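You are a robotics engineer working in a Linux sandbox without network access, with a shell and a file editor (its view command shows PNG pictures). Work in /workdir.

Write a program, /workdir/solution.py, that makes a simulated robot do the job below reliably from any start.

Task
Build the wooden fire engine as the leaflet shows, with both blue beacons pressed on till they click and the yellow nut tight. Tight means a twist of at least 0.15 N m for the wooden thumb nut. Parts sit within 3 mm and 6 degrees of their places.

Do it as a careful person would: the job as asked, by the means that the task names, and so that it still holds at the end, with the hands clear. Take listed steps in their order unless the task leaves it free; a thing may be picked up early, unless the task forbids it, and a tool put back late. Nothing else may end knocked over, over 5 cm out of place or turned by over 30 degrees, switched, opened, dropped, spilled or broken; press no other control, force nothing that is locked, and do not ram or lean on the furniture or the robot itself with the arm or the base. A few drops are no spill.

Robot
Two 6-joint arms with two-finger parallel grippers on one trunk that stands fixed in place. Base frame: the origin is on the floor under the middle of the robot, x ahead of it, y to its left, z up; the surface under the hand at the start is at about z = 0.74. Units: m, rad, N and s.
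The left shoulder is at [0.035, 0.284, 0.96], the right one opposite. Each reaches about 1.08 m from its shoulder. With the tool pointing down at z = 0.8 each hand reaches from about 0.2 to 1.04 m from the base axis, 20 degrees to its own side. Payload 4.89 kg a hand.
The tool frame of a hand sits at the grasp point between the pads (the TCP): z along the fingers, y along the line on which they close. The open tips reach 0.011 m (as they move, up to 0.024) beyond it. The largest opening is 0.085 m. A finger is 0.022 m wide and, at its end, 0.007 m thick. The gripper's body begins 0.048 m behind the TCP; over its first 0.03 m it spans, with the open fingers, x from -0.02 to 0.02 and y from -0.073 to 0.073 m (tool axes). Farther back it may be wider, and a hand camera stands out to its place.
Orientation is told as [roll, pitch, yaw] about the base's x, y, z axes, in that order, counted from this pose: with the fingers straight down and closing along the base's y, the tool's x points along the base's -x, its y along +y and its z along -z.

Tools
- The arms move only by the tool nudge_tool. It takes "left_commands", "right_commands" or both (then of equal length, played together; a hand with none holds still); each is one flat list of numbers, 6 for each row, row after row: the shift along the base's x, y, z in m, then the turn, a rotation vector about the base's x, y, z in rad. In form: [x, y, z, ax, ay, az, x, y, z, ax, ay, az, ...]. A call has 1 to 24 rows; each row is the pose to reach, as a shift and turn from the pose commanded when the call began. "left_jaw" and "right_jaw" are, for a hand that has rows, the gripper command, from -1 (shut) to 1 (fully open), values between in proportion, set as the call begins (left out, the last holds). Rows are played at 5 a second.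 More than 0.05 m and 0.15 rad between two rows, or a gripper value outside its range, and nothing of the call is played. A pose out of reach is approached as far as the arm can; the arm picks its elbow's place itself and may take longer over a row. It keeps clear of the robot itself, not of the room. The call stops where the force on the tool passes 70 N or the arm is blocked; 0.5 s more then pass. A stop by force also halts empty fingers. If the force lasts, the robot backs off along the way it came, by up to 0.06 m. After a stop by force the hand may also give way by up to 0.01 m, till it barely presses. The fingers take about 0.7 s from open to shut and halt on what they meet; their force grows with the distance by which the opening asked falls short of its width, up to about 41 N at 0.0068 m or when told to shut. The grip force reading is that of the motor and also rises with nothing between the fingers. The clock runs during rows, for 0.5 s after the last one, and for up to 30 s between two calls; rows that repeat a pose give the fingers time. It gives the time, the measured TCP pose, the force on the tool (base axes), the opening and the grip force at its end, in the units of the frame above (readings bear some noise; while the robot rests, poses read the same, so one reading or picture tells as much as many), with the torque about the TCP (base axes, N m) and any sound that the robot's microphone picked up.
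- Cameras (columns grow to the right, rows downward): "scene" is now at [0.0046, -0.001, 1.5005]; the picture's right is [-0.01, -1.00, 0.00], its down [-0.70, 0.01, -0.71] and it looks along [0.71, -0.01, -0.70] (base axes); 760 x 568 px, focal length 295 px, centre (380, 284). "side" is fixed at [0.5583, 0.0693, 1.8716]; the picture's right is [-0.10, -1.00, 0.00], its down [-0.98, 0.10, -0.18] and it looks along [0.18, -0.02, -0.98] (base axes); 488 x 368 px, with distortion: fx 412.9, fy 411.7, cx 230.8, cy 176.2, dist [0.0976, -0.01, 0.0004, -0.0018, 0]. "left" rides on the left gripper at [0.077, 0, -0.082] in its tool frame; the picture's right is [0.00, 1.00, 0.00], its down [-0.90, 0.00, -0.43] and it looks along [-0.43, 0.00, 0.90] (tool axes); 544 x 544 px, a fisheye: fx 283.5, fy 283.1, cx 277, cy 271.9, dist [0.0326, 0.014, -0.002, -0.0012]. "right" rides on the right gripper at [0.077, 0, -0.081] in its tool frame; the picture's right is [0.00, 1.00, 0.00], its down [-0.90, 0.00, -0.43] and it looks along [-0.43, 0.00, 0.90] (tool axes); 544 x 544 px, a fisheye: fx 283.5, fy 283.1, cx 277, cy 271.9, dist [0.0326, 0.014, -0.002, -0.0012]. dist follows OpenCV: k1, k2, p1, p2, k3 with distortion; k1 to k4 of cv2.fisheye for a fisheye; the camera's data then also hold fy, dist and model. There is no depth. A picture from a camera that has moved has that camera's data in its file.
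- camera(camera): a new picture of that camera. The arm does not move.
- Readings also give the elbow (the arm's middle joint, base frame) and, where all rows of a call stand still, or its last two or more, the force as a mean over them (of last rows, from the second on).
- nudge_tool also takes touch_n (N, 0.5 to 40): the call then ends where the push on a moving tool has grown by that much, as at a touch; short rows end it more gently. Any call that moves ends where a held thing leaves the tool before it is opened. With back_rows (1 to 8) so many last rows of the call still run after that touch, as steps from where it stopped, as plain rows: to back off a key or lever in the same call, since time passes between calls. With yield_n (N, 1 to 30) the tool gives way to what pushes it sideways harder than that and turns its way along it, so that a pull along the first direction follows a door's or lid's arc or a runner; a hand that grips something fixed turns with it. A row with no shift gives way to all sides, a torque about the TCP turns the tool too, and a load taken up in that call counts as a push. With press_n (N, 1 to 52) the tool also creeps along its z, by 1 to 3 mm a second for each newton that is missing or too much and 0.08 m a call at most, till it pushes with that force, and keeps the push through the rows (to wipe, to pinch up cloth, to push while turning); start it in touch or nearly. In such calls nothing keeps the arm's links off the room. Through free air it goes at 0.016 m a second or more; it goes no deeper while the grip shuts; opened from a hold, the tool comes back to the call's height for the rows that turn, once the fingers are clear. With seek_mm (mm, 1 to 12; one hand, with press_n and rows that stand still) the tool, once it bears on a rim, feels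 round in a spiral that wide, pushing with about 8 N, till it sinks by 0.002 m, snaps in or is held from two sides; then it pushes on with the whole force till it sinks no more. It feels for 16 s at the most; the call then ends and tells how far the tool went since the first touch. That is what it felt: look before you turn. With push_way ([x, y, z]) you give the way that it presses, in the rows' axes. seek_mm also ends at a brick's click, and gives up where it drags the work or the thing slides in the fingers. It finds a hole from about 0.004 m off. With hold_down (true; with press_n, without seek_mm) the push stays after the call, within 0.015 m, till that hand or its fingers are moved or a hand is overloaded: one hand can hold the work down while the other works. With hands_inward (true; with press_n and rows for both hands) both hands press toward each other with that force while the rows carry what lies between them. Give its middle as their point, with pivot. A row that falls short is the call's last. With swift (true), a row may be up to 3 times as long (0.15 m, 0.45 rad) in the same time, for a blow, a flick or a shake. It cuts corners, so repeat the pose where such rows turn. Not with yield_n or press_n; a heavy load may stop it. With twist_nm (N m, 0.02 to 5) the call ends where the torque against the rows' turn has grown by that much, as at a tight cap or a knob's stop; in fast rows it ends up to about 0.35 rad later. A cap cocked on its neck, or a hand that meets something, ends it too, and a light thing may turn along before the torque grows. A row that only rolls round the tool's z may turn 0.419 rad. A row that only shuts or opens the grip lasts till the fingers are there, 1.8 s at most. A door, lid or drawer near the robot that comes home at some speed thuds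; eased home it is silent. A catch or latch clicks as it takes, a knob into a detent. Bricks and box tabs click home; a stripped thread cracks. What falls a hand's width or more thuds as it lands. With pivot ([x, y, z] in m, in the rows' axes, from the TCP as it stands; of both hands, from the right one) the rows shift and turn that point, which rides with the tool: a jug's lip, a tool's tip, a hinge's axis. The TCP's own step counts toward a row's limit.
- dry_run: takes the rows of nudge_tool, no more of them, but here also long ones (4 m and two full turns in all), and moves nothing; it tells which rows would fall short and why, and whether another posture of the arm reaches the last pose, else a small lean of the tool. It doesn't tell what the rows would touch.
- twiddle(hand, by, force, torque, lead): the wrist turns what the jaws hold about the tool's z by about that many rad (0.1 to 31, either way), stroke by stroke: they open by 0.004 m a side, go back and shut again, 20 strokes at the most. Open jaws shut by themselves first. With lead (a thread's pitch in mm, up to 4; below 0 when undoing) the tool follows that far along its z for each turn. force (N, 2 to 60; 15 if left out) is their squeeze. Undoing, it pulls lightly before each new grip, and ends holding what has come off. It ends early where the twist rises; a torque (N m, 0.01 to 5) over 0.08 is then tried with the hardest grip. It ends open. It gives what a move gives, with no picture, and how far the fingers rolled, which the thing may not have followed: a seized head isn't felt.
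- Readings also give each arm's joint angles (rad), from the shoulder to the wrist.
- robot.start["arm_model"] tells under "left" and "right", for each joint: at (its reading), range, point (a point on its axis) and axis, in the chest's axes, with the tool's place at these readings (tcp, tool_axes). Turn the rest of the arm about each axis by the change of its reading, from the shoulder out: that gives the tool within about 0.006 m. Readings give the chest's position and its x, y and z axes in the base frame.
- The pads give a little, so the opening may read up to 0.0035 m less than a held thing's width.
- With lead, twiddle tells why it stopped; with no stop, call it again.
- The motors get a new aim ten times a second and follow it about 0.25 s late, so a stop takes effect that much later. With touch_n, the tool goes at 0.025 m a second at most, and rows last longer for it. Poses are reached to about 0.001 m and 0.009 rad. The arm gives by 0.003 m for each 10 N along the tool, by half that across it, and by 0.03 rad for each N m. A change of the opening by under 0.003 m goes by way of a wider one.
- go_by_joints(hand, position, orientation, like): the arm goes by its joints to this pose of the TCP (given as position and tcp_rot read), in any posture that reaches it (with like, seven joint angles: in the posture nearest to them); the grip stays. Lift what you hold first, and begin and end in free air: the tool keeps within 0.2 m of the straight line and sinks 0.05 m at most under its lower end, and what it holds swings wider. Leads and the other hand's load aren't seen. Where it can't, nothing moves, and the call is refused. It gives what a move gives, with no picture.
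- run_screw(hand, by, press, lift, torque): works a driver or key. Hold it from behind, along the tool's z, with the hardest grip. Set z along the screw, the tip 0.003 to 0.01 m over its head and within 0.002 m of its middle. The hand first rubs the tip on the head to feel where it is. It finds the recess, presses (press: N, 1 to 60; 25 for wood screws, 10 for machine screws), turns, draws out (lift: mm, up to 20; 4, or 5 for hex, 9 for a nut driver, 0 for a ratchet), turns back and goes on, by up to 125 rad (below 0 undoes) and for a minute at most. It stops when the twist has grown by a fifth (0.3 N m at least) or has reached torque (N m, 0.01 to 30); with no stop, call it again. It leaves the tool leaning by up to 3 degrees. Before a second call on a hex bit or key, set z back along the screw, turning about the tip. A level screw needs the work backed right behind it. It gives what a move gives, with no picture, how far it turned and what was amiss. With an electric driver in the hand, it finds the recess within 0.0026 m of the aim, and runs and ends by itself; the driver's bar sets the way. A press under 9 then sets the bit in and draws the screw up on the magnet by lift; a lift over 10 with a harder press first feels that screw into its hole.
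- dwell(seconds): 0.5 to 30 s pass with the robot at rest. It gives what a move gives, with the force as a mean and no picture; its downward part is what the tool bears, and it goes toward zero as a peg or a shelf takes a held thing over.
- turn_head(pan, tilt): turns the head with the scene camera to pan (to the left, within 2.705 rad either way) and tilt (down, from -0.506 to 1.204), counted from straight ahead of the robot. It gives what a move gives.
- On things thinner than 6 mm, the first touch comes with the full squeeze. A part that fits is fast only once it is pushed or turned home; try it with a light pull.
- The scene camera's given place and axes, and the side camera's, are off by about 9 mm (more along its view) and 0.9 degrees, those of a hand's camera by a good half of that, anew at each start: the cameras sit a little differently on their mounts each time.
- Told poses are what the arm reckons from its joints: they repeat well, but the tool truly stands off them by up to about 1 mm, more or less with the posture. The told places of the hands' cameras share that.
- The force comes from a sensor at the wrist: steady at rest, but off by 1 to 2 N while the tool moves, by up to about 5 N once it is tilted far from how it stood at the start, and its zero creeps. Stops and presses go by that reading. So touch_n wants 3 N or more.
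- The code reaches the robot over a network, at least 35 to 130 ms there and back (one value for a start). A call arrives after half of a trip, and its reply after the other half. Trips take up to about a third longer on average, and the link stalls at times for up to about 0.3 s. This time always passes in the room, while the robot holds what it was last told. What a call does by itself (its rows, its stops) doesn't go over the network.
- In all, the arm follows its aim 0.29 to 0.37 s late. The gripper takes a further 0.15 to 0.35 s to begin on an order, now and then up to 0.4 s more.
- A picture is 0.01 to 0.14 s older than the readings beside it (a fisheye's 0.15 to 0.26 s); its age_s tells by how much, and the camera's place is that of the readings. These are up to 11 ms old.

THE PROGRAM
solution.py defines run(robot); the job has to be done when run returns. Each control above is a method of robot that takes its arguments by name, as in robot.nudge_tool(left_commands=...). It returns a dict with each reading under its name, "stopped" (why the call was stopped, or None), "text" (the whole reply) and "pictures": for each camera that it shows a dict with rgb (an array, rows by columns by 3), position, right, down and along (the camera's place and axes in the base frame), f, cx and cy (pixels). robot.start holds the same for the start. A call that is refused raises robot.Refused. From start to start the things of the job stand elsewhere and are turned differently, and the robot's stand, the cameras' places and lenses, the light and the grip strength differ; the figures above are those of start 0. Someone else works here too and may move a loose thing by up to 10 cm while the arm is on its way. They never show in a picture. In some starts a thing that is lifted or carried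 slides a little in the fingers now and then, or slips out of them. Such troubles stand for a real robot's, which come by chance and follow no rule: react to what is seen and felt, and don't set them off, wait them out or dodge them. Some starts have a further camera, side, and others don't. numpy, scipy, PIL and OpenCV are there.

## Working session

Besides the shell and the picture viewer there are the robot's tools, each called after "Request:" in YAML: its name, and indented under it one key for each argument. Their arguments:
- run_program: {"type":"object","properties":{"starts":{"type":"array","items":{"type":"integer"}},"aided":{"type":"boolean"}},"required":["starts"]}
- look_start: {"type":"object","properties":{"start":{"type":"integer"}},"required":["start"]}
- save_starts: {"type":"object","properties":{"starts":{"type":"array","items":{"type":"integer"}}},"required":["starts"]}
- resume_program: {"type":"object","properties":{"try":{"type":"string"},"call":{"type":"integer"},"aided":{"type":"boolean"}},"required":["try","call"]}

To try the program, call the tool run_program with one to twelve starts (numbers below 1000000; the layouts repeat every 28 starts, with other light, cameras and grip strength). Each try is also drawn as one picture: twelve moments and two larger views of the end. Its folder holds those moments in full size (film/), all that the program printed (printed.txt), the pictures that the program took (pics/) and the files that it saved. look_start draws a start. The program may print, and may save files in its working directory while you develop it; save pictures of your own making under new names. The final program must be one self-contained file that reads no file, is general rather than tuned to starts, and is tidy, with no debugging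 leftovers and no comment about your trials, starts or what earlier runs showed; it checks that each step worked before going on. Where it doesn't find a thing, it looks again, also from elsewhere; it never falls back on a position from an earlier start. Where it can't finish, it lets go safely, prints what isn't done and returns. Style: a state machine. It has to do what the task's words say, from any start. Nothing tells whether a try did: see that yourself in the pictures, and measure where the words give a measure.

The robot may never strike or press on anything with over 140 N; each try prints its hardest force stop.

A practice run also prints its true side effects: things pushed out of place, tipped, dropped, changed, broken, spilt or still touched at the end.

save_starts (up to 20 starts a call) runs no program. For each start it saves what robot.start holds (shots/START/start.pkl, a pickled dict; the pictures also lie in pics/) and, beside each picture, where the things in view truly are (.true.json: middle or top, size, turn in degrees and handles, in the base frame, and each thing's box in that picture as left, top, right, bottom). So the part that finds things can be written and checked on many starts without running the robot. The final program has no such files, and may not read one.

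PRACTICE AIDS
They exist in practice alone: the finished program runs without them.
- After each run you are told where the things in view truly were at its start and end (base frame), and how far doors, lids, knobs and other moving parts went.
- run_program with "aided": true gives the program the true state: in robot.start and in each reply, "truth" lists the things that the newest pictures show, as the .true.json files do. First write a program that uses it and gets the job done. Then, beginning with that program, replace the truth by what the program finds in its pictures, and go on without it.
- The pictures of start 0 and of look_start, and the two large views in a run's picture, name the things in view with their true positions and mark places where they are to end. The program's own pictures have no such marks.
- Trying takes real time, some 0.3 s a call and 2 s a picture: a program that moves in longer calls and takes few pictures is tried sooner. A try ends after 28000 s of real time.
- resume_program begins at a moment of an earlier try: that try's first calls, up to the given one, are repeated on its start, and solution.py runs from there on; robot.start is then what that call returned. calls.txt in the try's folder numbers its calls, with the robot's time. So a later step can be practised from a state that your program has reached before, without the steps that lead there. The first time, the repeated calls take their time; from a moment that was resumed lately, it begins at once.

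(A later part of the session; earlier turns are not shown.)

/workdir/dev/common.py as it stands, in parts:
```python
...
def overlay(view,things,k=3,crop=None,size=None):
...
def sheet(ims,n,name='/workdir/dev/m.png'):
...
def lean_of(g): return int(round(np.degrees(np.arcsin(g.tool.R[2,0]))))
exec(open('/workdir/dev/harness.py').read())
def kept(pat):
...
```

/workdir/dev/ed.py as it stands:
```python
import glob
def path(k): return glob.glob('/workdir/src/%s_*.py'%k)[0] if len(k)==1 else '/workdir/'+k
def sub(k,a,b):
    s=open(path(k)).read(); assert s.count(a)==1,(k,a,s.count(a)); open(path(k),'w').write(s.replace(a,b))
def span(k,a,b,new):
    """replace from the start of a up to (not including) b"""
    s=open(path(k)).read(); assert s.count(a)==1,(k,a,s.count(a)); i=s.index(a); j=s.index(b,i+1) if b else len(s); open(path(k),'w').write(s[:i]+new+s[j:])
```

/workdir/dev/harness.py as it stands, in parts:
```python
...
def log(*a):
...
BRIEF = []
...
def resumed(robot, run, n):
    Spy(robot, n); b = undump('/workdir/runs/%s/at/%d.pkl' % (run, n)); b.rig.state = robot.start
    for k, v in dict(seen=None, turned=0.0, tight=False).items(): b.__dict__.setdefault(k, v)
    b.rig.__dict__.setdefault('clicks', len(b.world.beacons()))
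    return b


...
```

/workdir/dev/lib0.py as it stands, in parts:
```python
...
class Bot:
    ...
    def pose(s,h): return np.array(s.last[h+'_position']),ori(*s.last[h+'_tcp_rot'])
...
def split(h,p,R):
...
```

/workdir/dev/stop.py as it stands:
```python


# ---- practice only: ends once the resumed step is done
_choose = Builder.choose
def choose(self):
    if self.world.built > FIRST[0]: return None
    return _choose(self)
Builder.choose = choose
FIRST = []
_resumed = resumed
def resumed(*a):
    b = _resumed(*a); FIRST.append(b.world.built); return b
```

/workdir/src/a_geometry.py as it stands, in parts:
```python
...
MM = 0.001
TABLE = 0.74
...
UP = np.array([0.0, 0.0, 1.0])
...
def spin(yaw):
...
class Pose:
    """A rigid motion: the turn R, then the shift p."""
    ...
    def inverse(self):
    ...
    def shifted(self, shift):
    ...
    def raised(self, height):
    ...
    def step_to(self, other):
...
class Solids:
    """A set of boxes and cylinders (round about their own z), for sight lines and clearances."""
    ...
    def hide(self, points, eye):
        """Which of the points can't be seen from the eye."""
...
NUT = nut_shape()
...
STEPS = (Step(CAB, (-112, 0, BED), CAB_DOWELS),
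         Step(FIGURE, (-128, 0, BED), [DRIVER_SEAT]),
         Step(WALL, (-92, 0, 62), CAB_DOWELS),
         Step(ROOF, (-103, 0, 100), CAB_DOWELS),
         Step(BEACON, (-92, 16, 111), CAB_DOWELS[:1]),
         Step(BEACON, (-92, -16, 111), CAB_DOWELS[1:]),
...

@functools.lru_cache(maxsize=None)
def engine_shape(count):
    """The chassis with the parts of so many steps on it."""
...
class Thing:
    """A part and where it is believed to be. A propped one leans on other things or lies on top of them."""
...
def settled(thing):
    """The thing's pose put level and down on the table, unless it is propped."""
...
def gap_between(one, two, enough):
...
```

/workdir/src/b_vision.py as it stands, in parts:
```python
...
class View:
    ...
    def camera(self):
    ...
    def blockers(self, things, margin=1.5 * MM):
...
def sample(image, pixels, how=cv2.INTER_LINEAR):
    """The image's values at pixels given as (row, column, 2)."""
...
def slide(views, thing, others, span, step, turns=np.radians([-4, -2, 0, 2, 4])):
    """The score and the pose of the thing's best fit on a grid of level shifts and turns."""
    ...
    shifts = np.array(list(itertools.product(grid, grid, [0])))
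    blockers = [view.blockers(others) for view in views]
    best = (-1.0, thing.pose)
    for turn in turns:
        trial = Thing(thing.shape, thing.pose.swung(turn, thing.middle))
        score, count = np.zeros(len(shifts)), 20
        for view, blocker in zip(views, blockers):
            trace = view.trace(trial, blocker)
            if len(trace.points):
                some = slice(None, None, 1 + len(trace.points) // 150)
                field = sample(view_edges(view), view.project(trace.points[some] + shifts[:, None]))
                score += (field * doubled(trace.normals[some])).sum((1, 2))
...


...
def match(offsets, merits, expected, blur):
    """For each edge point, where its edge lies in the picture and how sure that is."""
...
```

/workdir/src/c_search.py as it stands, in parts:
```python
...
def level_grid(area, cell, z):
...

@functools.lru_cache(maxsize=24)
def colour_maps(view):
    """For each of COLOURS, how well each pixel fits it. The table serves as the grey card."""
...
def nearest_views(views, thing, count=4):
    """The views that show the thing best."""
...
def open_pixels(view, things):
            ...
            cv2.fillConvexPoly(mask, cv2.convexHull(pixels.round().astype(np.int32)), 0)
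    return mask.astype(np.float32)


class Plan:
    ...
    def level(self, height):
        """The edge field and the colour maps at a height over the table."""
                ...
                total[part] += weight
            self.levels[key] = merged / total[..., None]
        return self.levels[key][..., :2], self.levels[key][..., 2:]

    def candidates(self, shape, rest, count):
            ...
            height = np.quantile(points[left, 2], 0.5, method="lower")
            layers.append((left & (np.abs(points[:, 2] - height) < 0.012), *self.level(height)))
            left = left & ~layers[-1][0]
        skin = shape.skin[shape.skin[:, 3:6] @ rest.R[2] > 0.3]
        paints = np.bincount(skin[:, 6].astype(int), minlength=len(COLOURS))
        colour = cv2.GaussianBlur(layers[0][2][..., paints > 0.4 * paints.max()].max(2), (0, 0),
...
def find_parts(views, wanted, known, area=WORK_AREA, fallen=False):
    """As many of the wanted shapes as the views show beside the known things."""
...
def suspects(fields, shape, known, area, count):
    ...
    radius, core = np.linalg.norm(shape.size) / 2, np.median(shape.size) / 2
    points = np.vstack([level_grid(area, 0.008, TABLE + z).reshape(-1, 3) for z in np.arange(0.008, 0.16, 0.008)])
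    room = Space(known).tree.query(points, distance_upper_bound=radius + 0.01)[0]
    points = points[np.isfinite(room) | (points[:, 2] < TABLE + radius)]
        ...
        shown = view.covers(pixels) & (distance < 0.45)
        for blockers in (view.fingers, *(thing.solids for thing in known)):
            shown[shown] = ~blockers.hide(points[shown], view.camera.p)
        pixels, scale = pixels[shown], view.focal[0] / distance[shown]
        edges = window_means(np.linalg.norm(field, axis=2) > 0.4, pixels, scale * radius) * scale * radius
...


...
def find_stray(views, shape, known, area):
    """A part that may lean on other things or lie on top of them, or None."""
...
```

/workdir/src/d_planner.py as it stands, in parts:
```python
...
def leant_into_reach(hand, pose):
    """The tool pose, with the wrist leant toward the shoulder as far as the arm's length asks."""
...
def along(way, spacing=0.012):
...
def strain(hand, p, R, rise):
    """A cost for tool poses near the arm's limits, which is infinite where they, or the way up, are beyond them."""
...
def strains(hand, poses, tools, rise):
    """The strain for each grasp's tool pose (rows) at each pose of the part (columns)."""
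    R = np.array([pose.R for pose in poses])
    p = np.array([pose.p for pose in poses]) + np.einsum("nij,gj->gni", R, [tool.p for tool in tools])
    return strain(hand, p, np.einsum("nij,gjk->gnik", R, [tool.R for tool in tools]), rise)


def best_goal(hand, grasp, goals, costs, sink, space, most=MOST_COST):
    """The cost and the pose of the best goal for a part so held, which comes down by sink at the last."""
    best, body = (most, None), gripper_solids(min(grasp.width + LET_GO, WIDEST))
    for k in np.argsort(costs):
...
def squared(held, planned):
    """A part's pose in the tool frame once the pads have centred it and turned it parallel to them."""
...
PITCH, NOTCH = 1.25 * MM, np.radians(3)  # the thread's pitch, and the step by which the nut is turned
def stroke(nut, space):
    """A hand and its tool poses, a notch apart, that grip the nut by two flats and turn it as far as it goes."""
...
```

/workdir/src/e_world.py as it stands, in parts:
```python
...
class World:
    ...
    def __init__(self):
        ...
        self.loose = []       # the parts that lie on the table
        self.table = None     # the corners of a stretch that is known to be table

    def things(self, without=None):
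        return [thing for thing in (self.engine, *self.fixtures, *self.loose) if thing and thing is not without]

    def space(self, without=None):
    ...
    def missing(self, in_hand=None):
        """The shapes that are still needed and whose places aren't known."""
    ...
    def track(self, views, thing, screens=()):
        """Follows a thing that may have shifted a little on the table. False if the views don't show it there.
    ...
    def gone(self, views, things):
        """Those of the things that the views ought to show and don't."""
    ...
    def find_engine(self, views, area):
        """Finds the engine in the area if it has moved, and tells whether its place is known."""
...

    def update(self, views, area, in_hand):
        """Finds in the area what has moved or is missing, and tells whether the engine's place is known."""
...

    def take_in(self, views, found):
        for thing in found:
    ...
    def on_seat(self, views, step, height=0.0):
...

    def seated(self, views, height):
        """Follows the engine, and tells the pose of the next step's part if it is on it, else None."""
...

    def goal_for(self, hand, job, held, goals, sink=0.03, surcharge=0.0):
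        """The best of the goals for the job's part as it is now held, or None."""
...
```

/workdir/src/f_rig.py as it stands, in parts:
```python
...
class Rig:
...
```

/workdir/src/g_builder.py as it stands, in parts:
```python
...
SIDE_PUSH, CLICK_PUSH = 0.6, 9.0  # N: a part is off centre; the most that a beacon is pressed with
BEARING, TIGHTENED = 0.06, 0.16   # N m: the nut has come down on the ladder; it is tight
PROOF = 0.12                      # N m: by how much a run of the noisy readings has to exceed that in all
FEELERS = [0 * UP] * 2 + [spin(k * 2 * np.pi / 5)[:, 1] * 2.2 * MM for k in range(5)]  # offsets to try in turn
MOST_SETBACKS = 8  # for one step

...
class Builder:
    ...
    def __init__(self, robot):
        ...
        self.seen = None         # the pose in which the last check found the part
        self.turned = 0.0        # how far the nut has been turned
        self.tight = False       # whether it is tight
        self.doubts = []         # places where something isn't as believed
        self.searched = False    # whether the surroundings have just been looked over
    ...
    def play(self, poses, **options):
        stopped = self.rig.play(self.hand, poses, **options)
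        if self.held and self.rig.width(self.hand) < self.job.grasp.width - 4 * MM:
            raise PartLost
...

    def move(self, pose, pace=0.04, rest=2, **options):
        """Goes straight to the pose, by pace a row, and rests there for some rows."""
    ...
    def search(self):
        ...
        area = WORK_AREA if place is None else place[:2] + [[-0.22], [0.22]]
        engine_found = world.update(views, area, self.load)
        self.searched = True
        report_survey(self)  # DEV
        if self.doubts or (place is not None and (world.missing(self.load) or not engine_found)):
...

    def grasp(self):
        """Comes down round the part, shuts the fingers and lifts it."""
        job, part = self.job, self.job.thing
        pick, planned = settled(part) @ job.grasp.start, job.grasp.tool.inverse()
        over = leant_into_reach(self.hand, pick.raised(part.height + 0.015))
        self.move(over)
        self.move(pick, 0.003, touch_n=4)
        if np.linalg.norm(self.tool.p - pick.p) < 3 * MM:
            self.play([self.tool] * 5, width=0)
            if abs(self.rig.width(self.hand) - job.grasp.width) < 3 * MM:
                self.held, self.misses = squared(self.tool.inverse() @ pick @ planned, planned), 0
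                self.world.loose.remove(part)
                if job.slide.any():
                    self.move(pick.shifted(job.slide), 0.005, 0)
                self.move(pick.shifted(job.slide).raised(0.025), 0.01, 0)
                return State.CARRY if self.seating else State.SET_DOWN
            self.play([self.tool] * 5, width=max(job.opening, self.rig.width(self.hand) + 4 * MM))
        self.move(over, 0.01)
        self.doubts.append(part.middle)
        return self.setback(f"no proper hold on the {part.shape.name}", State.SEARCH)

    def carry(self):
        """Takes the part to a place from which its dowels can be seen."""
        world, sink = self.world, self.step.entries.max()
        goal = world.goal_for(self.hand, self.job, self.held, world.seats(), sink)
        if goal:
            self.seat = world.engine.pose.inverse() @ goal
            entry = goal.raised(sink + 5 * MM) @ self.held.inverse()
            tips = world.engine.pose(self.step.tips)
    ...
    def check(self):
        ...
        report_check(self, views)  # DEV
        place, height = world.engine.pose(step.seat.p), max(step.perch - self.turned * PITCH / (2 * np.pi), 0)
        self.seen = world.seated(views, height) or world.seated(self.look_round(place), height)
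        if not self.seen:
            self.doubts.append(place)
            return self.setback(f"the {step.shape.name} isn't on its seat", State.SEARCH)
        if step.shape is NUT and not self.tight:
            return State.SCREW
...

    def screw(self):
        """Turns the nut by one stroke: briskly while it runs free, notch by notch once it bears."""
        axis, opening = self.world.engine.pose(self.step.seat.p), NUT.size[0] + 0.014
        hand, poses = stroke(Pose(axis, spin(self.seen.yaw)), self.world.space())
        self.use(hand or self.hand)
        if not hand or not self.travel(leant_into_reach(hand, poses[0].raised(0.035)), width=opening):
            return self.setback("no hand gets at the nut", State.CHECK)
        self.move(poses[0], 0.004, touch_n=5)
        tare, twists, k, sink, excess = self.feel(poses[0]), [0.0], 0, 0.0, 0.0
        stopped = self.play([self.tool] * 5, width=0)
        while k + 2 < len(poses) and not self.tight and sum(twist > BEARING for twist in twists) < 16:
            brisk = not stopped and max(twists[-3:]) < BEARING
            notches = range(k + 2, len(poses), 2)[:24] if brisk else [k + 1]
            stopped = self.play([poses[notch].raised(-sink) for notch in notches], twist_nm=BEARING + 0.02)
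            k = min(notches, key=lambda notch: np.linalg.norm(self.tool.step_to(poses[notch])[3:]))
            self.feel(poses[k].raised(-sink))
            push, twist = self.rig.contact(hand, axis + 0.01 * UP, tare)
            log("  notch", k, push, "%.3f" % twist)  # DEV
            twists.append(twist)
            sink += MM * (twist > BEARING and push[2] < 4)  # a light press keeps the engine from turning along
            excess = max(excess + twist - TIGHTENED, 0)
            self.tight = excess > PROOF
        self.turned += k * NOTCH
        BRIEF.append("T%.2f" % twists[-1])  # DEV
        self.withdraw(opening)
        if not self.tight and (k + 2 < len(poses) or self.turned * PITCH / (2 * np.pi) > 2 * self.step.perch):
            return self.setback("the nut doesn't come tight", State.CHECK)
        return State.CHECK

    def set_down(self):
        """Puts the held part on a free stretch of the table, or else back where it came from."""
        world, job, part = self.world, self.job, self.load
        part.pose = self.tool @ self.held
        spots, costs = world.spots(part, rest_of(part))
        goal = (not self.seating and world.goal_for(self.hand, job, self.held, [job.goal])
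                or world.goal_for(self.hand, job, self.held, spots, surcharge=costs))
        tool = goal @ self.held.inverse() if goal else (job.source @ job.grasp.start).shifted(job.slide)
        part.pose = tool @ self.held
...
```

```bash
cd /workdir/dev; export OMP_NUM_THREADS=1; python - <<'E'
from ed import *
sub('b','''@functools.lru_cache(maxsize=24)
def smoothed''','''@functools.lru_cache(maxsize=4)
def smoothed''')
sub('b','''@functools.lru_cache(maxsize=24)
def view_edges''','''@functools.lru_cache(maxsize=4)
def view_edges''')
sub('b','''    blockers = [view.blockers(others) for view in views]
    best = (-1.0, thing.pose)
''','''    sources = [(view, view.blockers(others), view_edges(view)) for view in views]
    best = (-1.0, thing.pose)
''')
sub('b','''        for view, blocker in zip(views, blockers):
            trace = view.trace(trial, blocker)
            if len(trace.points):
                some = slice(None, None, 1 + len(trace.points) // 150)
                field = sample(view_edges(view), view''','''        for view, blocker, edges in sources:
            trace = view.trace(trial, blocker)
            if len(trace.points):
                some = slice(None, None, 1 + len(trace.points) // 150)
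                field = sample(edges, view''')
sub('c','''@functools.lru_cache(maxsize=24)
def colour_maps''','''@functools.lru_cache(maxsize=20)
def colour_maps''')
sub('c','''    return mask.astype(np.float32)
''','''    return mask
''')
sub('c','''            self.levels[key] = merged / total[..., None]
        return self.levels[key][..., :2], self.levels[key][..., 2:]
''','''            merged *= 127 / total[..., None]
            self.levels[key] = merged.round().astype(np.int8)
        return np.split(self.levels[key] / np.float32(127), [2], 2)
''')
sub('c','''            layers.append((left & (np.abs(points[:, 2] - height) < 0.012), *self.level(height)))
            left = left & ~layers[-1][0]
        skin = shape.skin[shape.skin[:, 3:6] @ rest.R[2] > 0.3]
''','''            layers.append((left & (np.abs(points[:, 2] - height) < 0.012), *self.level(height)))
            left = left & ~layers[-1][0]
        skin = shape.skin[shape.skin[:, 3:6] @ rest.R[2] > 0.3]
''')
span('d','''    R = np.array([pose.R for pose in poses])
''','''

def best_goal''','''    p, R = np.array([tool.p for tool in tools]), np.array([tool.R for tool in tools])
    return np.transpose([strain(hand, pose(p), pose.R @ R, rise) for pose in poses])
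''')
sub('c','''        for blockers in (view.fingers, *(thing.solids for thing in known)):
            shown[shown] = ~blockers.hide(points[shown], view.camera.p)
''','''        blockers = view.blockers(known, 0)
        for some in np.array_split(np.flatnonzero(shown), 1 + shown.sum() // 1000):
            shown[some] = ~blockers.hide(points[some], view.camera.p)
''')
sub('c','''    points = np.vstack([level_grid(area, 0.008, TABLE + z).reshape(-1, 3) for z in np.arange(0.008, 0.16, 0.008)])
''','''    points = np.stack([level_grid(area, 0.008, TABLE + z) for z in np.arange(0.008, 0.16, 0.008)], 2).reshape(-1, 3)
''')
E
python mem.py
```

```text
import peak 82 now 82 0s
fix peak 222 now 211 13s
parts 15 peak 264 now 239 30s
job cab block False 3.25 peak 301 now 289 35s
ladder 3762 0.03273089770089109 peak 301 now 289 35s
water tank 10218 1.4106386905083388 peak 301 now 289 36s
load peak 301 now 289 36s
stray peak 317 now 303 111s
```

```bash
cd /workdir/dev; export OMP_NUM_THREADS=1; python - <<'E'
from ed import *
sub('d','''@functools.lru_cache(maxsize=None)
def grasps''','''@functools.lru_cache(maxsize=8)
def grasps''')

# the nut's progress is a belief about the world
sub('e','''        self.table = None     # the corners of a stretch that is known to be table
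''','''        self.table = None     # the corners of a stretch that is known to be table
        self.turned = 0.0     # how far the nut has been turned
        self.tight = False    # whether it is tight
''')
sub('g','''        self.turned = 0.0        # how far the nut has been turned
        self.tight = False       # whether it is tight
''','')
span('e','    def seated(self, views, height):','    def goal_for','''    def seated(self, views):
        """Follows the engine, and tells the pose of the next step's part if it is on it, else None."""
        step = STEPS[self.built]
        heights = [0 if self.tight else max(step.perch - self.turned * PITCH / (2 * np.pi), 0)]
        if self.turned and not self.tight:
            heights += [step.perch, step.perch / 2, 0]
        expected = Thing(step.shape, self.engine.pose @ step.seat.raised(heights[0]))
        if views and self.track(views, self.engine, [expected]):
            return next(filter(None, (self.on_seat(views, step, height) for height in heights)), None)
        return None

''')
span('e','    def update(self, views, area, in_hand):','    def take_in','''    def forget_moved(self, views):
        """Drops the loose parts that aren't where they were, and returns them."""
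        lost = self.gone(views, self.loose)
        self.loose = [thing for thing in self.loose if thing not in lost]
        return lost

    def find_missing(self, views, area, in_hand, lost):
        """Finds in the area what is missing. A lost part may only be hidden under the one that is wanted next."""
        self.take_in(views, find_parts(views, self.missing(in_hand), self.things(), area, fallen=True))
        wanted = STEPS[self.built].shape
        if wanted in self.missing(in_hand) and (stray := find_stray(views, wanted, self.things(), area)):
            self.take_in(views, [stray])
            self.loose += [thing for thing in lost
                           if thing.shape in self.missing(in_hand) and gap_between(stray, thing, 0.01) < 0.01]

''')
sub('g','''        engine_found = world.update(views, area, self.load)
        self.searched = True
''','''        lost, engine_found = world.forget_moved(views), world.find_engine(views, area)
        self.searched = True
        if views and engine_found and world.missing(self.load):
            if self.step.shape in world.missing() and not self.held and world.seated(nearest_views(views, world.engine)):
                return State.CHECK
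            world.find_missing(views, area, self.load, lost)
''')
sub('g','''            if self.step.shape in world.missing() and not self.held and world.seated(nearest_views(views, world.engine)):
''','''            sought = not self.held and self.step.shape in world.missing()
            if sought and world.seated(nearest_views(views, world.engine)):
''')
sub('g','''        place, height = world.engine.pose(step.seat.p), max(step.perch - self.turned * PITCH / (2 * np.pi), 0)
        self.seen = world.seated(views, height) or world.seated(self.look_round(place), height)
''','''        place = world.engine.pose(step.seat.p)
        self.seen = world.seated(views) or world.seated(self.look_round(place))
''')
sub('g','if step.shape is NUT and not self.tight:','if step.shape is NUT and not world.tight:')
span('g','    def screw(self):','    def set_down','''    def screw(self):
        """Turns the nut by one stroke: briskly while it runs free, notch by notch once it bears. A light press on it
        keeps the engine from turning along."""
        world, opening = self.world, NUT.size[0] + 0.014
        axis = world.engine.pose(self.step.seat.p)
        hand, poses = stroke(Pose(axis, spin(self.seen.yaw)), world.space())
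        self.use(hand or self.hand)
        if not hand or not self.travel(leant_into_reach(hand, poses[0].raised(0.035)), width=opening):
            return self.setback("no hand gets at the nut", State.CHECK)
        self.move(poses[0], 0.004, touch_n=5)
        if np.linalg.norm(self.tool.p - poses[0].p) > 3 * MM:
            self.withdraw(opening)
            return self.setback("the fingers don't go round the nut", State.CHECK)
        tare, twists, k, sink, excess = self.feel(poses[0]), [], 0, MM, 0.0
        stopped = self.play([self.tool] * 5, width=0)
        while abs(self.rig.width(hand) - NUT.size[0]) < 4.5 * MM:
            self.feel(poses[k].raised(-sink))
            push, twist = self.rig.contact(hand, axis + 0.01 * UP, tare)
            log("  notch", k, push, "%.3f" % twist)  # DEV
            twists.append(twist)
            sink += MM * (push[2] < (4 if twist > BEARING else 1.5)) - MM * (push[2] > 9)
            excess = max(excess + twist - TIGHTENED, 0)
            world.tight = excess > PROOF
            if world.tight or k + 2 >= len(poses) or sum(twist > BEARING for twist in twists) >= 16:
                break
            brisk = not stopped and max(twists[-3:]) < BEARING
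            notches = range(k + 2, len(poses), 2)[:18] if brisk else [k + 1]
            stopped = self.play([poses[notch].raised(-sink) for notch in notches], twist_nm=BEARING + 0.02)
            k = min(notches, key=lambda notch: np.linalg.norm(self.tool.step_to(poses[notch])[3:]))
        world.turned += k * NOTCH
        BRIEF.append("T%.2f" % ([0] + twists)[-1])  # DEV
        self.withdraw(opening)
        if not world.tight and (k + 2 < len(poses) or world.turned * PITCH / (2 * np.pi) > 2 * self.step.perch):
            return self.setback("the nut doesn't come tight", State.CHECK)
        return State.CHECK

''')
span('g','    def grasp(self):','    def carry','''    def grasp(self):
        """Comes down round the part, shuts the fingers and lifts it."""
        job, part = self.job, self.job.thing
        pick, planned = settled(part) @ job.grasp.start, job.grasp.tool.inverse()
        over = leant_into_reach(self.hand, pick.raised(part.height + 0.015))
        self.move(over)
        self.move(pick, 0.003, touch_n=4)
        if np.linalg.norm(self.tool.p - pick.p) < 3 * MM:
            tare = self.feel(pick)
            self.play([self.tool] * 5, width=0)
            if abs(self.rig.width(self.hand) - job.grasp.width) < 3 * MM:
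                self.held, self.misses = squared(self.tool.inverse() @ pick @ planned, planned), 0
                self.world.loose.remove(part)
                if job.slide.any():
                    self.move(pick.shifted(job.slide), 0.005, 0)
                self.move(pick.shifted(job.slide).raised(0.008 if part.propped else 0.025), 0.01, 4)
                log("  weight %.1f" % (tare - self.rig.wrench(self.hand))[2])  # DEV
                if (tare - self.rig.wrench(self.hand))[2] < HEAVIEST:
                    return State.CARRY if self.seating else State.SET_DOWN
                self.move(pick, 0.004, touch_n=12)
                self.held = None
                self.world.loose.append(part)
            self.play([self.tool] * 5, width=max(job.opening, self.rig.width(self.hand) + 4 * MM))
        self.move(over, 0.01)
        self.doubts.append(part.middle)
        return self.setback(f"no proper hold on the {part.shape.name}", State.SEARCH)

''')
sub('g','''BEARING, TIGHTENED =''','''HEAVIEST = 2.5                    # N: a part that weighs more is caught on something
BEARING, TIGHTENED =''')
sub('dev/harness.py',"    for k, v in dict(seen=None, turned=0.0, tight=False).items(): b.__dict__.setdefault(k, v)\n","    for k, v in dict(turned=0.0, tight=False).items(): b.world.__dict__.setdefault(k, b.__dict__.get(k, v))\n")
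E
cd ..; ./mk; ./lg 031_start217 2 | grep -E '^(==| h| gave| in hand|JOB| guides|SETB)' | cut -c1-175 | head -24;  ./lg 031_start217 15 | grep -E '^(JOB|SETB)' | cut -c1-175; ./lg 031_start206 15 | grep -E '^(JOB|SETB)' | cut -c1-175;  ./lg 031_start201 7 | head -14 | cut -c1-175
```

```text
== CHOOSE step 2
JOB firefighter left seat cost 0.8 lean/cant [10. -0.] tool [0. 1.21 53.94] twist 0 open 0.038 slide [0. 0. 0.] goal [0.86 0. 0.78]
== APPROACH step 2
== GRASP step 2
== CARRY step 2
== ALIGN step 2
 in hand [0.23 0.16 0.26 0.26 0.25 0.34 0.36 0.23 0.11 0.09 0.14 0.14 0.08 0.11 0.14 0.15] [-1.81 -0.17 10.68 0. 1.88 0. ]
 guides [-0.39 0.04 0.01] z 0.1 [49] 0.62
 in hand [0.42 0.37 0.41 0.24 0.27 0.26 0.29 0.31 0.19 0.18 0.3 0.3 0.14 0.1 0.25 0.08] [-0.01 0.09 -0. 0.01 0.12 0. ]
 guides [-0.34 -0.05 0.01] z 0.1 [50 25] 0.65
== LOWER step 2
 h 28.1 [0.04 -0.03 0. ] 0.01
 h 27.7 [0.03 -0.14 1.53] 0.00
 h 27.6 [0.11 -0.02 3.08] 0.01
== CARRY step 2
== ALIGN step 2
 in hand [0.4 0.35 0.39 0.31 0.32 0.32 0.24 0.22 0.17 0.21 0.27 0.23 0.09 0.12 0.15 0.1 ] [-0.01 -0.04 -0. 0.01 0.12 0. ]
 guides [-0.23 0.24 0.02] z 0.4 [58] 0.77
 in hand [0.4 0.35 0.39 0.28 0.3 0.3 0.29 0.25 0.2 0.2 0.34 0.19 0.12 0.09 0.22 0.1 ] [0. -0.01 0. 0.01 0.14 0. ]
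 guides [-0.18 0.18 0.01] z 0.4 [58 18] 0.79
== LOWER step 2
 h 28.7 [-0.01 -0.02 0. ] 0.01
 h 28.7 [0. -0.02 0. ] 0.01
 h 27.6 [-0.35 -0.27 1.3 ] 0.01
JOB firefighter right spot cost 0.4 lean/cant [35. -0.] tool [-17.75 -0. 37.87] twist 0 open 0.038 slide [0. 0. 0.] goal [0.7 -0.06 0.74]
SETBACK the firefighter slipped out of the fingers
JOB firefighter left spot cost 0.4 lean/cant [35. -0.] tool [-17.75 -0. 37.87] twist 0 open 0.038 slide [0. 0. 0.] goal [0.7 -0.06 0.74]
JOB firefighter right seat cost 0.4 lean/cant [10. 0.] tool [0. 1.21 53.94] twist 0 open 0.038 slide [0. 0. 0.] goal [0.87 -0.26 0.76]
SETBACK the firefighter slipped out of the fingers
JOB firefighter right spot cost 0.3 lean/cant [35.01 -0. ] tool [-17.75 -0. 37.87] twist 0 open 0.038 slide [0. 0. 0.] goal [0.7 -0.06 0.74]
SETBACK no proper hold on the firefighter
JOB firefighter right spot cost 0.4 lean/cant [35.01 -0. ] tool [-17.75 -0. 37.87] twist 0 open 0.038 slide [0. 0. 0.] goal [0.7 -0.06 0.74]
JOB firefighter right seat cost 0.4 lean/cant [10. 0.] tool [0. 1.21 53.94] twist 0 open 0.038 slide [0. 0. 0.] goal [0.87 -0.26 0.76]
JOB firefighter right spot cost 0.0 lean/cant [9.99 -0. ] tool [-17.39 0. 28.29] twist 0 open 0.038 slide [0. 0. 0.] goal [0.73 -0.08 0.75]
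JOB firefighter right spot cost 0.4 lean/cant [35. 0.] tool [-17.75 -0. 37.87] twist 0 open 0.038 slide [0. 0. 0.] goal [0.7 -0.06 0.74]
JOB firefighter right seat cost 0.4 lean/cant [10. 0.] tool [0. 1.21 53.94] twist 0 open 0.038 slide [0. 0. 0.] goal [0.87 -0.25 0.76]
== CHOOSE step 7
JOB water tank right seat cost 0.2 lean/cant [10. -0.01] tool [-1.28 0. 35.6 ] twist 0 open 0.072 slide [0. 0. 0.] goal [0.87 -0.1 0.78]
== APPROACH step 7
#223 543.4 l rows24 [0.5394 0.4382 1.0635] [-0.004 0.019 -0.363] F [0.1 -0.6 0.2] w 0.026 0.0 
#224 546.1 l rows6 [0.5015 0.5002 1.0805] [0.005 0.002 0.0] M [-0.77 -0.24 -0.49] w 0.026 0.1 
#225 552.3 r rows19 {'right_jaw': 0.694} [0.6548 -0.1156 0.8366] [-0.007 0.173 0.147] M [0.24 -0.17 0.56] w 0.0728 0.1 
#226 camera right
 track ladder [0.83 0.78] [-0.4 2.21 -0.04 0.35 0.04 0.4 ]
 track water tank [0.92 0.87] [0.54 -0.12 0.27 0.06 0.08 -1.54]
== GRASP step 7
#227 554.4 r rows3 [0.657 -0.1158 0.8263] [0.002 0.171 0.148] M [0.32 -0.35 1.2] w 0.0728 0.0 
#228 558.0 r rows19 {'touch_n': 4} [0.6568 -0.116 0.7925] [0.006 0.178 0.143] F [0.6 -0.3 1.9] w 0.0728 0.7 TOUCH14
#229 560.1 r rows6 [0.657 -0.1159 0.8267] [-0.009 0.171 0.14] M [0.0 -0.18 0.69] w 0.0728 0.0 
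SETBACK no proper hold on the water tank
```

```bash
cd /workdir/dev; export OMP_NUM_THREADS=1; cat > x.py <<'E'
from common import *
ims=[]
for f,v,t,o in list(kept('031_start217/views/*hover_firefighter'))[:1]+list(kept('031_start217/views/*lookout_firefighter'))[:2]+list(kept('031_start217/views/*entry_firefighter'))[:1]+list(kept('031_start217/views/*lookout_firefighter'))[7:9]:
    v.fingers=Solids(); print(f); ims.append(overlay(v,[t],3,(t.middle,.05),420))
sheet(ims,3)
E
python x.py; ../lg 031_start217 2 | sed -n 3,16p | cut -c1-150
```

```text
031_start217/views/077_hover_firefighter.pkl
031_start217/views/084_lookout_firefighter.pkl
031_start217/views/096_lookout_firefighter.pkl
031_start217/views/086_entry_firefighter.pkl
031_start217/views/181_lookout_firefighter.pkl
031_start217/views/846_lookout_firefighter.pkl
== APPROACH step 2
#76 202.4 l rows12 {'left_jaw': -0.118} [0.8562 0.2275 0.8809] [0.003 0.175 1.833] M [0.24 -0.25 0.43] w 0.0371 0.1 
#77 camera left
 track cab roof [0.9 0.84] [0.07 -0.6 0.45 0.18 -0.09 2.81]
 track beacon [0.79 0.74] [0.19 -0.79 -0.04 0.02 0.02 0. ]
 track ladder rest [0.86 0.81] [-0.48 -0.23 0. 0.02 0.07 2.5 ]
 track firefighter [0.78 0.73] [0.07 -0.83 -0.74 -0.01 0.06 0. ]
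== GRASP step 2
#78 203.9 l rows3 [0.8561 0.2265 0.8697] [0.002 0.175 1.833] M [0.41 -0.1 0.26] w 0.0371 0.1 
#79 209.4 l rows24 {'touch_n': 4} [0.8564 0.2265 0.8003] [0.003 0.175 1.833] F [0.5 -0.3 0.3] w 0.0371 0.1 
#80 210.9 l rows4 {'touch_n': 4} [0.8556 0.2262 0.7941] [-0.009 0.167 1.831] M [0.33 0.11 -0.1] w 0.0371 0.0 
#81 213.2 l rows5 {'left_jaw': -1.0} [0.8556 0.2263 0.7942] [-0.009 0.167 1.831] M [0.3 0.02 0.03] w 0.0221 31.9 
#82 214.5 l rows3 [0.8569 0.2264 0.8194] [0.004 0.176 1.832] F [-0.2 -0.5 0.6] w 0.0221 31.5 
== CARRY step 2
```

View /workdir/dev/m.png

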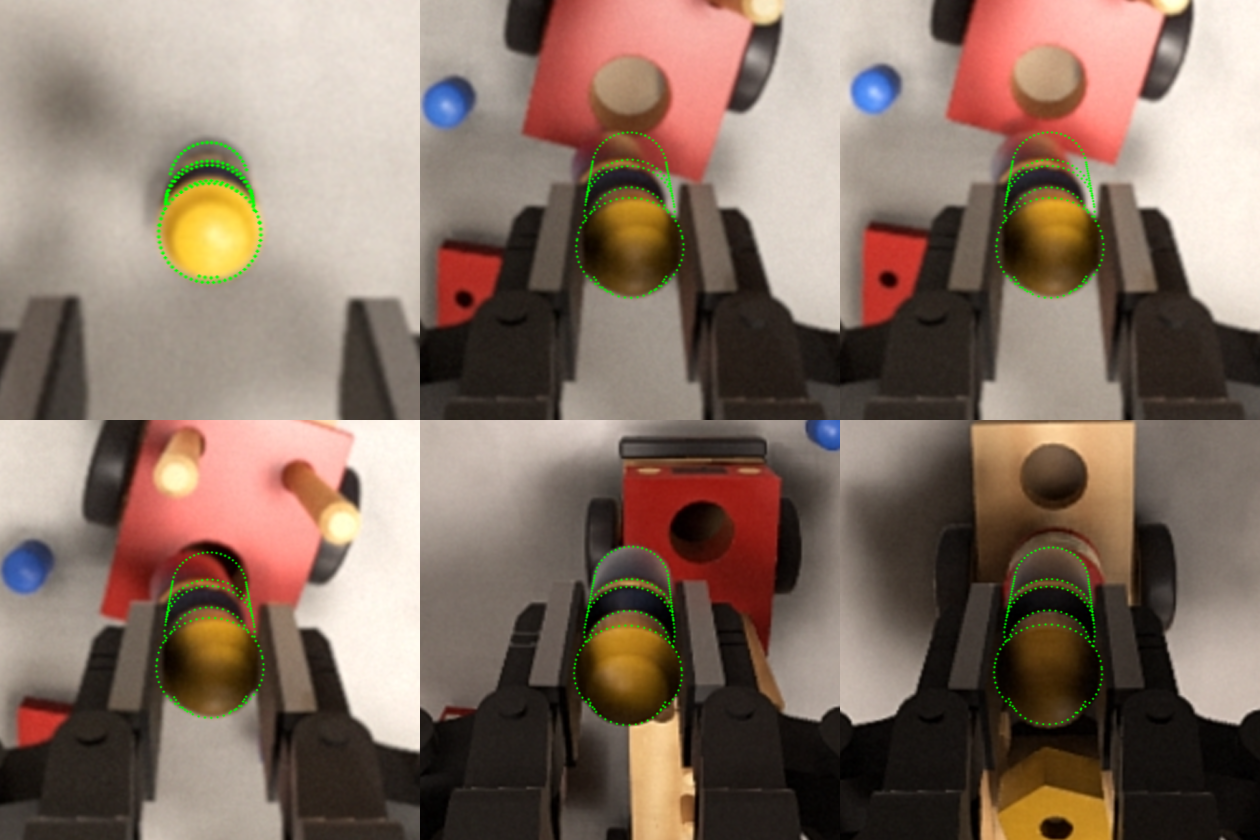

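```bash
cd /workdir; python - <<'E'
import re,glob,numpy as np,collections
D=collections.defaultdict(list)
for f in sorted(glob.glob('runs/02[1-9]_*/log.txt')+glob.glob('runs/03*/log.txt')):
    for s in open(f).read().split('JOB ')[1:]:
        m=re.search(r"== GRASP[^=]*?jaw': -1.0.* w ([\d.]+) ([\d.]+)",s); j=re.match(r'(.*?) (?:left|right) (\w+)',s)
        if m: D[j[1],j[2]].append(round(float(m[1])*1000,1))
for k in sorted(D): v=sorted(D[k]); print(k,len(v),v[:2],np.median(v),v[-4:])
E
```

```text
('beacon', 'seat') 62 [0.0, 17.5] 17.7 [18.0, 18.1, 18.1, 18.2]
('beacon', 'spot') 3 [17.6, 17.8] 17.8 [17.6, 17.8, 18.1]
('cab block', 'seat') 40 [55.9, 55.9] 56.0 [56.2, 56.2, 56.2, 72.0]
('cab block', 'spot') 8 [56.0, 72.0] 72.05 [72.1, 72.2, 72.2, 72.5]
('cab roof', 'seat') 32 [55.9, 55.9] 56.1 [68.0, 68.0, 68.0, 68.0]
('cab roof', 'spot') 3 [56.0, 56.0] 56.0 [56.0, 56.0, 70.5]
('cab wall', 'seat') 38 [55.9, 55.9] 56.0 [56.2, 56.2, 56.2, 56.2]
('cab wall', 'spot') 6 [31.9, 31.9] 44.1 [32.0, 56.2, 56.2, 56.9]
('deck board', 'seat') 31 [55.9, 55.9] 56.0 [56.2, 56.2, 56.2, 56.2]
('deck board', 'spot') 2 [56.0, 56.4] 56.2 [56.0, 56.4]
('firefighter', 'seat') 61 [21.1, 21.1] 21.7 [22.1, 22.1, 22.1, 22.1]
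('firefighter', 'spot') 14 [0.0, 21.1] 21.7 [21.8, 22.0, 22.0, 22.0]
('hose reel', 'seat') 23 [31.1, 31.1] 32.6 [33.5, 33.6, 33.7, 33.7]
('hose reel', 'spot') 6 [0.0, 26.0] 28.6 [26.0, 31.2, 31.3, 31.6]
('ladder', 'seat') 27 [37.8, 37.9] 38.1 [38.1, 38.1, 38.1, 38.1]
('ladder', 'spot') 10 [0.0, 6.5] 38.05 [38.1, 38.1, 38.4, 38.4]
('ladder rest', 'seat') 27 [43.9, 43.9] 44.0 [44.1, 44.1, 44.1, 44.2]
('ladder rest', 'spot') 3 [21.8, 22.4] 22.4 [21.8, 22.4, 44.1]
('locker', 'seat') 33 [55.9, 55.9] 56.0 [56.1, 56.2, 56.2, 56.2]
('locker', 'spot') 7 [56.0, 56.0] 57.6 [57.6, 58.7, 66.0, 66.0]
('nut', 'seat') 28 [27.5, 27.5] 27.6 [27.7, 27.7, 28.1, 28.1]
('nut', 'spot') 10 [27.6, 27.6] 27.85 [28.4, 28.5, 31.9, 31.9]
('turntable ring', 'seat') 28 [35.1, 35.1] 37.2 [38.1, 38.1, 38.1, 38.1]
('turntable ring', 'spot') 3 [35.5, 37.7] 37.7 [35.5, 37.7, 38.5]
('water tank', 'seat') 33 [55.9, 55.9] 56.0 [56.1, 56.1, 56.2, 56.2]
('water tank', 'spot') 3 [56.1, 66.0] 66.0 [56.1, 66.0, 67.7]
```

```bash
cd /workdir/dev; export OMP_NUM_THREADS=1; python - <<'E'
from ed import *
sub('g','''            if abs(self.rig.width(self.hand) - job.grasp.width) < 3 * MM:
                self.held, self''','''            if self.grips(job.grasp.width):
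                self.held, self''')
sub('g','''            if abs(self.rig.width(self.hand) - job.grasp.width) < 3 * MM:
                self.move(grip''','''            if self.grips(job.grasp.width):
                self.move(grip''')
sub('g','''    def move(self, pose, pace''','''    def grips(self, width):
        """Whether the fingers have halted on something of that width."""
        return -4 * MM < self.rig.width(self.hand) - width < 3 * MM

    def move(self, pose, pace''')
sub('g','self.job.grasp.width - 4 * MM:','self.job.grasp.width - 5 * MM:')
sub('g','MOST_SETBACKS = 8 ','MOST_SETBACKS = 12 ')
E
cd ..; ./mk 031_start212 512 dev/stop.py
```

```text
(no output)
```

Request:
resume_program:
  try: "031_start212"
  call: 512
  aided: false

```text
start 212: the program ran to its end; ended at 1923 s after 134 calls; force stops 0; side effects: none; picture: runs/032_start212/film.png
truly, at the start (base frame, m): fire engine chassis middle [0.865, 0.03, 0.808], turned -90.0 degrees; cab block middle [0.954, 0.373, 0.753], turned 97.0 degrees; cab wall middle [0.885, 0.23, 0.759], turned 53.0 degrees; cab roof middle [0.986, 0.018, 0.745], turned 107.0 degrees; firefighter figure middle [0.791, 0.237, 0.77], turned 143.0 degrees; firefighter figure middle [0.951, -0.349, 0.77], turned 65.0 degrees; water tank block middle [0.663, -0.258, 0.758], turned 154.0 degrees; locker block middle [0.682, -0.135, 0.758], turned 121.0 degrees; deck board middle [0.885, -0.252, 0.745], turned -18.0 degrees; ladder rest middle [0.719, 0.259, 0.747], turned 180.0 degrees; turntable ring middle [0.719, -0.387, 0.747], turned 1.0 degrees; toy ladder middle [0.702, 0.15, 0.746], turned -146.0 degrees; hose reel middle [0.955, -0.151, 0.753], turned -104.0 degrees;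 blue beacon middle [0.741, 0.374, 0.75], turned 130.0 degrees; blue beacon middle [0.967, 0.24, 0.75], turned 74.0 degrees; wooden thumb nut middle [0.779, 0.299, 0.748], turned -83.0 degrees
truly, at the end (base frame, m): fire engine chassis middle [0.883, 0.037, 0.808], turned -108.0 degrees; cab block middle [0.916, 0.139, 0.789], turned -107.0 degrees; cab wall middle [0.91, 0.12, 0.821], turned 72.0 degrees; cab roof middle [0.913, 0.13, 0.845], turned -108.0 degrees; firefighter figure middle [0.921, 0.155, 0.806], turned 125.0 degrees; firefighter figure middle [0.951, -0.349, 0.77], turned 65.0 degrees; water tank block middle [0.891, 0.06, 0.794], turned 72.0 degrees; locker block middle [0.87, -0.004, 0.794], turned 72.0 degrees; deck board middle [0.881, 0.028, 0.817], turned 72.0 degrees; ladder rest middle [0.896, 0.077, 0.829], turned -110.0 degrees; turntable ring middle [0.864, -0.022, 0.829], turned -16.0 degrees; toy ladder middle [0.88, 0.027, 0.842], turned -108.0 degrees; hose reel middle [0.955, -0.151, 0.753], turned -104.0 degrees; blue beacon middle [0.925, 0.115, 0.862], turned 112.0 degrees; blue beacon middle [0.894, 0.125, 0.862], turned 58.0 degrees; wooden thumb nut middle [0.864, -0.022, 0.856], turned -70.0 degrees
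step 13: the nut isn't on its seat
T0.01 T0.02 T0.03 T0.01 T0.01 T0.29 cpu 13
```

```bash
cd /workdir; grep -E 'notch|== SCREW' runs/032_start212/log.txt | sed -E 's/== SCREW.*/\n/; s/ +/ /g' | tr -d '\n' | sed 's/ notch 0 /\n0 /g; s/notch//g' | cut -c1-700; ./lg 032_start212 13 | awk '/== SCREW/{n++} n==2' | head -20 | cut -c1-130
```

```text
0 [ 0.3 -0.12 2.56] 0.000  36 [-0.28 -0.18 6.02] 0.030  72 [-0.85 -1.44 11.57] -0.032  100 [-1.07 1.36 12.51] 0.010
0 [-0.04 0.07 2.23] 0.010  36 [ 4.03 -1.23 4.36] -0.003  72 [ 2.3 -0.87 4.37] 0.022  100 [ 0.13 -0.57 6.99] 0.023
0 [0.24 0.42 3.13] 0.019  36 [1.3 0.09 9.8 ] 0.009  72 [ 2.26 -0.94 12.1 ] 0.018  100 [ 4.47 -1.89 10.86] 0.029
0 [ 0.22 -0.06 2.41] 0.020  36 [ 2.07 -0.83 4.33] 0.000  72 [ 1.38 -0.62 9.47] 0.000  100 [-5.02 0.85 11.3 ] 0.012
0 [ 1.15 -1.91 1.85] 0.000  36 [1.91 0.25 5.36] -0.000  72 [ 3.81 -0.28 9.1 ] -0.010  100 [ 2.66 -1.18 7.95] 0.006
0 [ 2.3 -0.54 1.86] 0.001  12 [ 0.01 -0.12 2.41] -0.070  13 [ 1.94 -0.68 1.94] 0.050  14 [ 0.44 -0.38 6.01] 0.039  16 [ 0.34 -0.03 2.36] -0.091  17 [0.23 0.03 2.63] 0.099  18 [-0.01 0.03 3.48] -0.061  19 [-0.09 -0.16 3.78] 0.120  20 [-0.3 -0.24 5.19] 0.170  21 [-0.32 0.06 5.19] 0.180  22 [-0.14 0.03 5.54] 0.209  23 [ 0.3 -0.36 4.85] 0.290
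== SCREW step 13
#546 1678.5 r rows24 {'right_jaw': -0.012} [0.8645 -0.0275 0.9163] [0.011 -0.011 -0.026] F [0.0 1.5 1.6] w 0.0416 0.0 
#547 1684.0 r rows24 {'right_jaw': -0.012} [0.8651 -0.0265 0.9131] [0.002 0.003 2.08] F [0.1 1.0 1.1] w 0.0416 0.0 
#548 1686.1 r rows7 {'right_jaw': -0.012} [0.8637 -0.026 0.9104] [-0.002 -0.003 2.587] M [-0.04 0.94 1.11] w 0.0416 0.0 
#549 1689.0 r rows11 {'touch_n': 5} [0.8653 -0.0279 0.8767] [-0.005 0.003 2.593] M [0.05 1.27 1.32] w 0.0416 0.1 
#550 1690.7 r rows5 [0.864 -0.0268 0.8755] [0.005 0.0 2.588] M [-0.09 0.87 1.25] w 0.0416 0.1 
#551 1693.0 r rows5 {'right_jaw': -1.0} [0.8641 -0.0268 0.8756] [0.003 0.0 2.588] M [0.08 0.7 1.23] w 0.0276 43.6 
#552 1694.8 r rows5 [0.8641 -0.0268 0.8756] [0.003 0.0 2.588] M [-0.02 0.69 3.48] w 0.0276 43.8 
 notch 0 [-0.04 0.07 2.23] 0.010
#553 1700.3 r rows18 {'twist_nm': 0.08} [0.8642 -0.0273 0.8755] [-0.003 -0.005 0.71] F [2.8 0.2 4.8] w 0.0276 44.3 
#554 1702.0 r rows5 [0.8651 -0.026 0.8751] [0.0 -0.003 0.709] M [3.27 -0.37 5.61] w 0.0276 43.8 
 notch 36 [4.03 -1.23 4.36] -0.003
#555 1706.7 r rows18 {'twist_nm': 0.08} [0.8642 -0.0268 0.8747] [0.003 0.0 -1.183] F [1.1 0.7 6.0] w 0.0276 43.2 
#556 1708.4 r rows5 [0.8642 -0.0268 0.8747] [0.004 0.0 -1.185] M [1.24 0.87 5.62] w 0.0276 43.7 
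 notch 72 [2.3 -0.87 4.37] 0.022
#557 1711.9 r rows14 {'twist_nm': 0.08} [0.8632 -0.0263 0.8744] [-0.002 0.011 -2.637] F [-1.7 1.1 8.1] w 0.0276 43.9 
#558 1713.6 r rows5 [0.8634 -0.026 0.8744] [-0.002 0.007 -2.646] M [-0.91 1.29 8.23] w 0.0276 44.6 
 notch 100 [0.13 -0.57 6.99] 0.023
#559 1716.2 r rows4 {'right_jaw': -0.012} [0.8633 -0.0261 0.8744] [0.0 0.007 -2.646] M [-0.12 1.03 1.16] w 0.0416 0.1 
#560 1717.3 r rows2 [0.8633 -0.0265 0.8935] [-0.005 0.0 -2.646] F [-0.1 1.1 1.2] w 0.0416 0.1 
```

```bash
cd /workdir; ./mk; df -h /workdir | tail -1
```

```text
/dev/vda        252G  5.8G   76G   8% /
```

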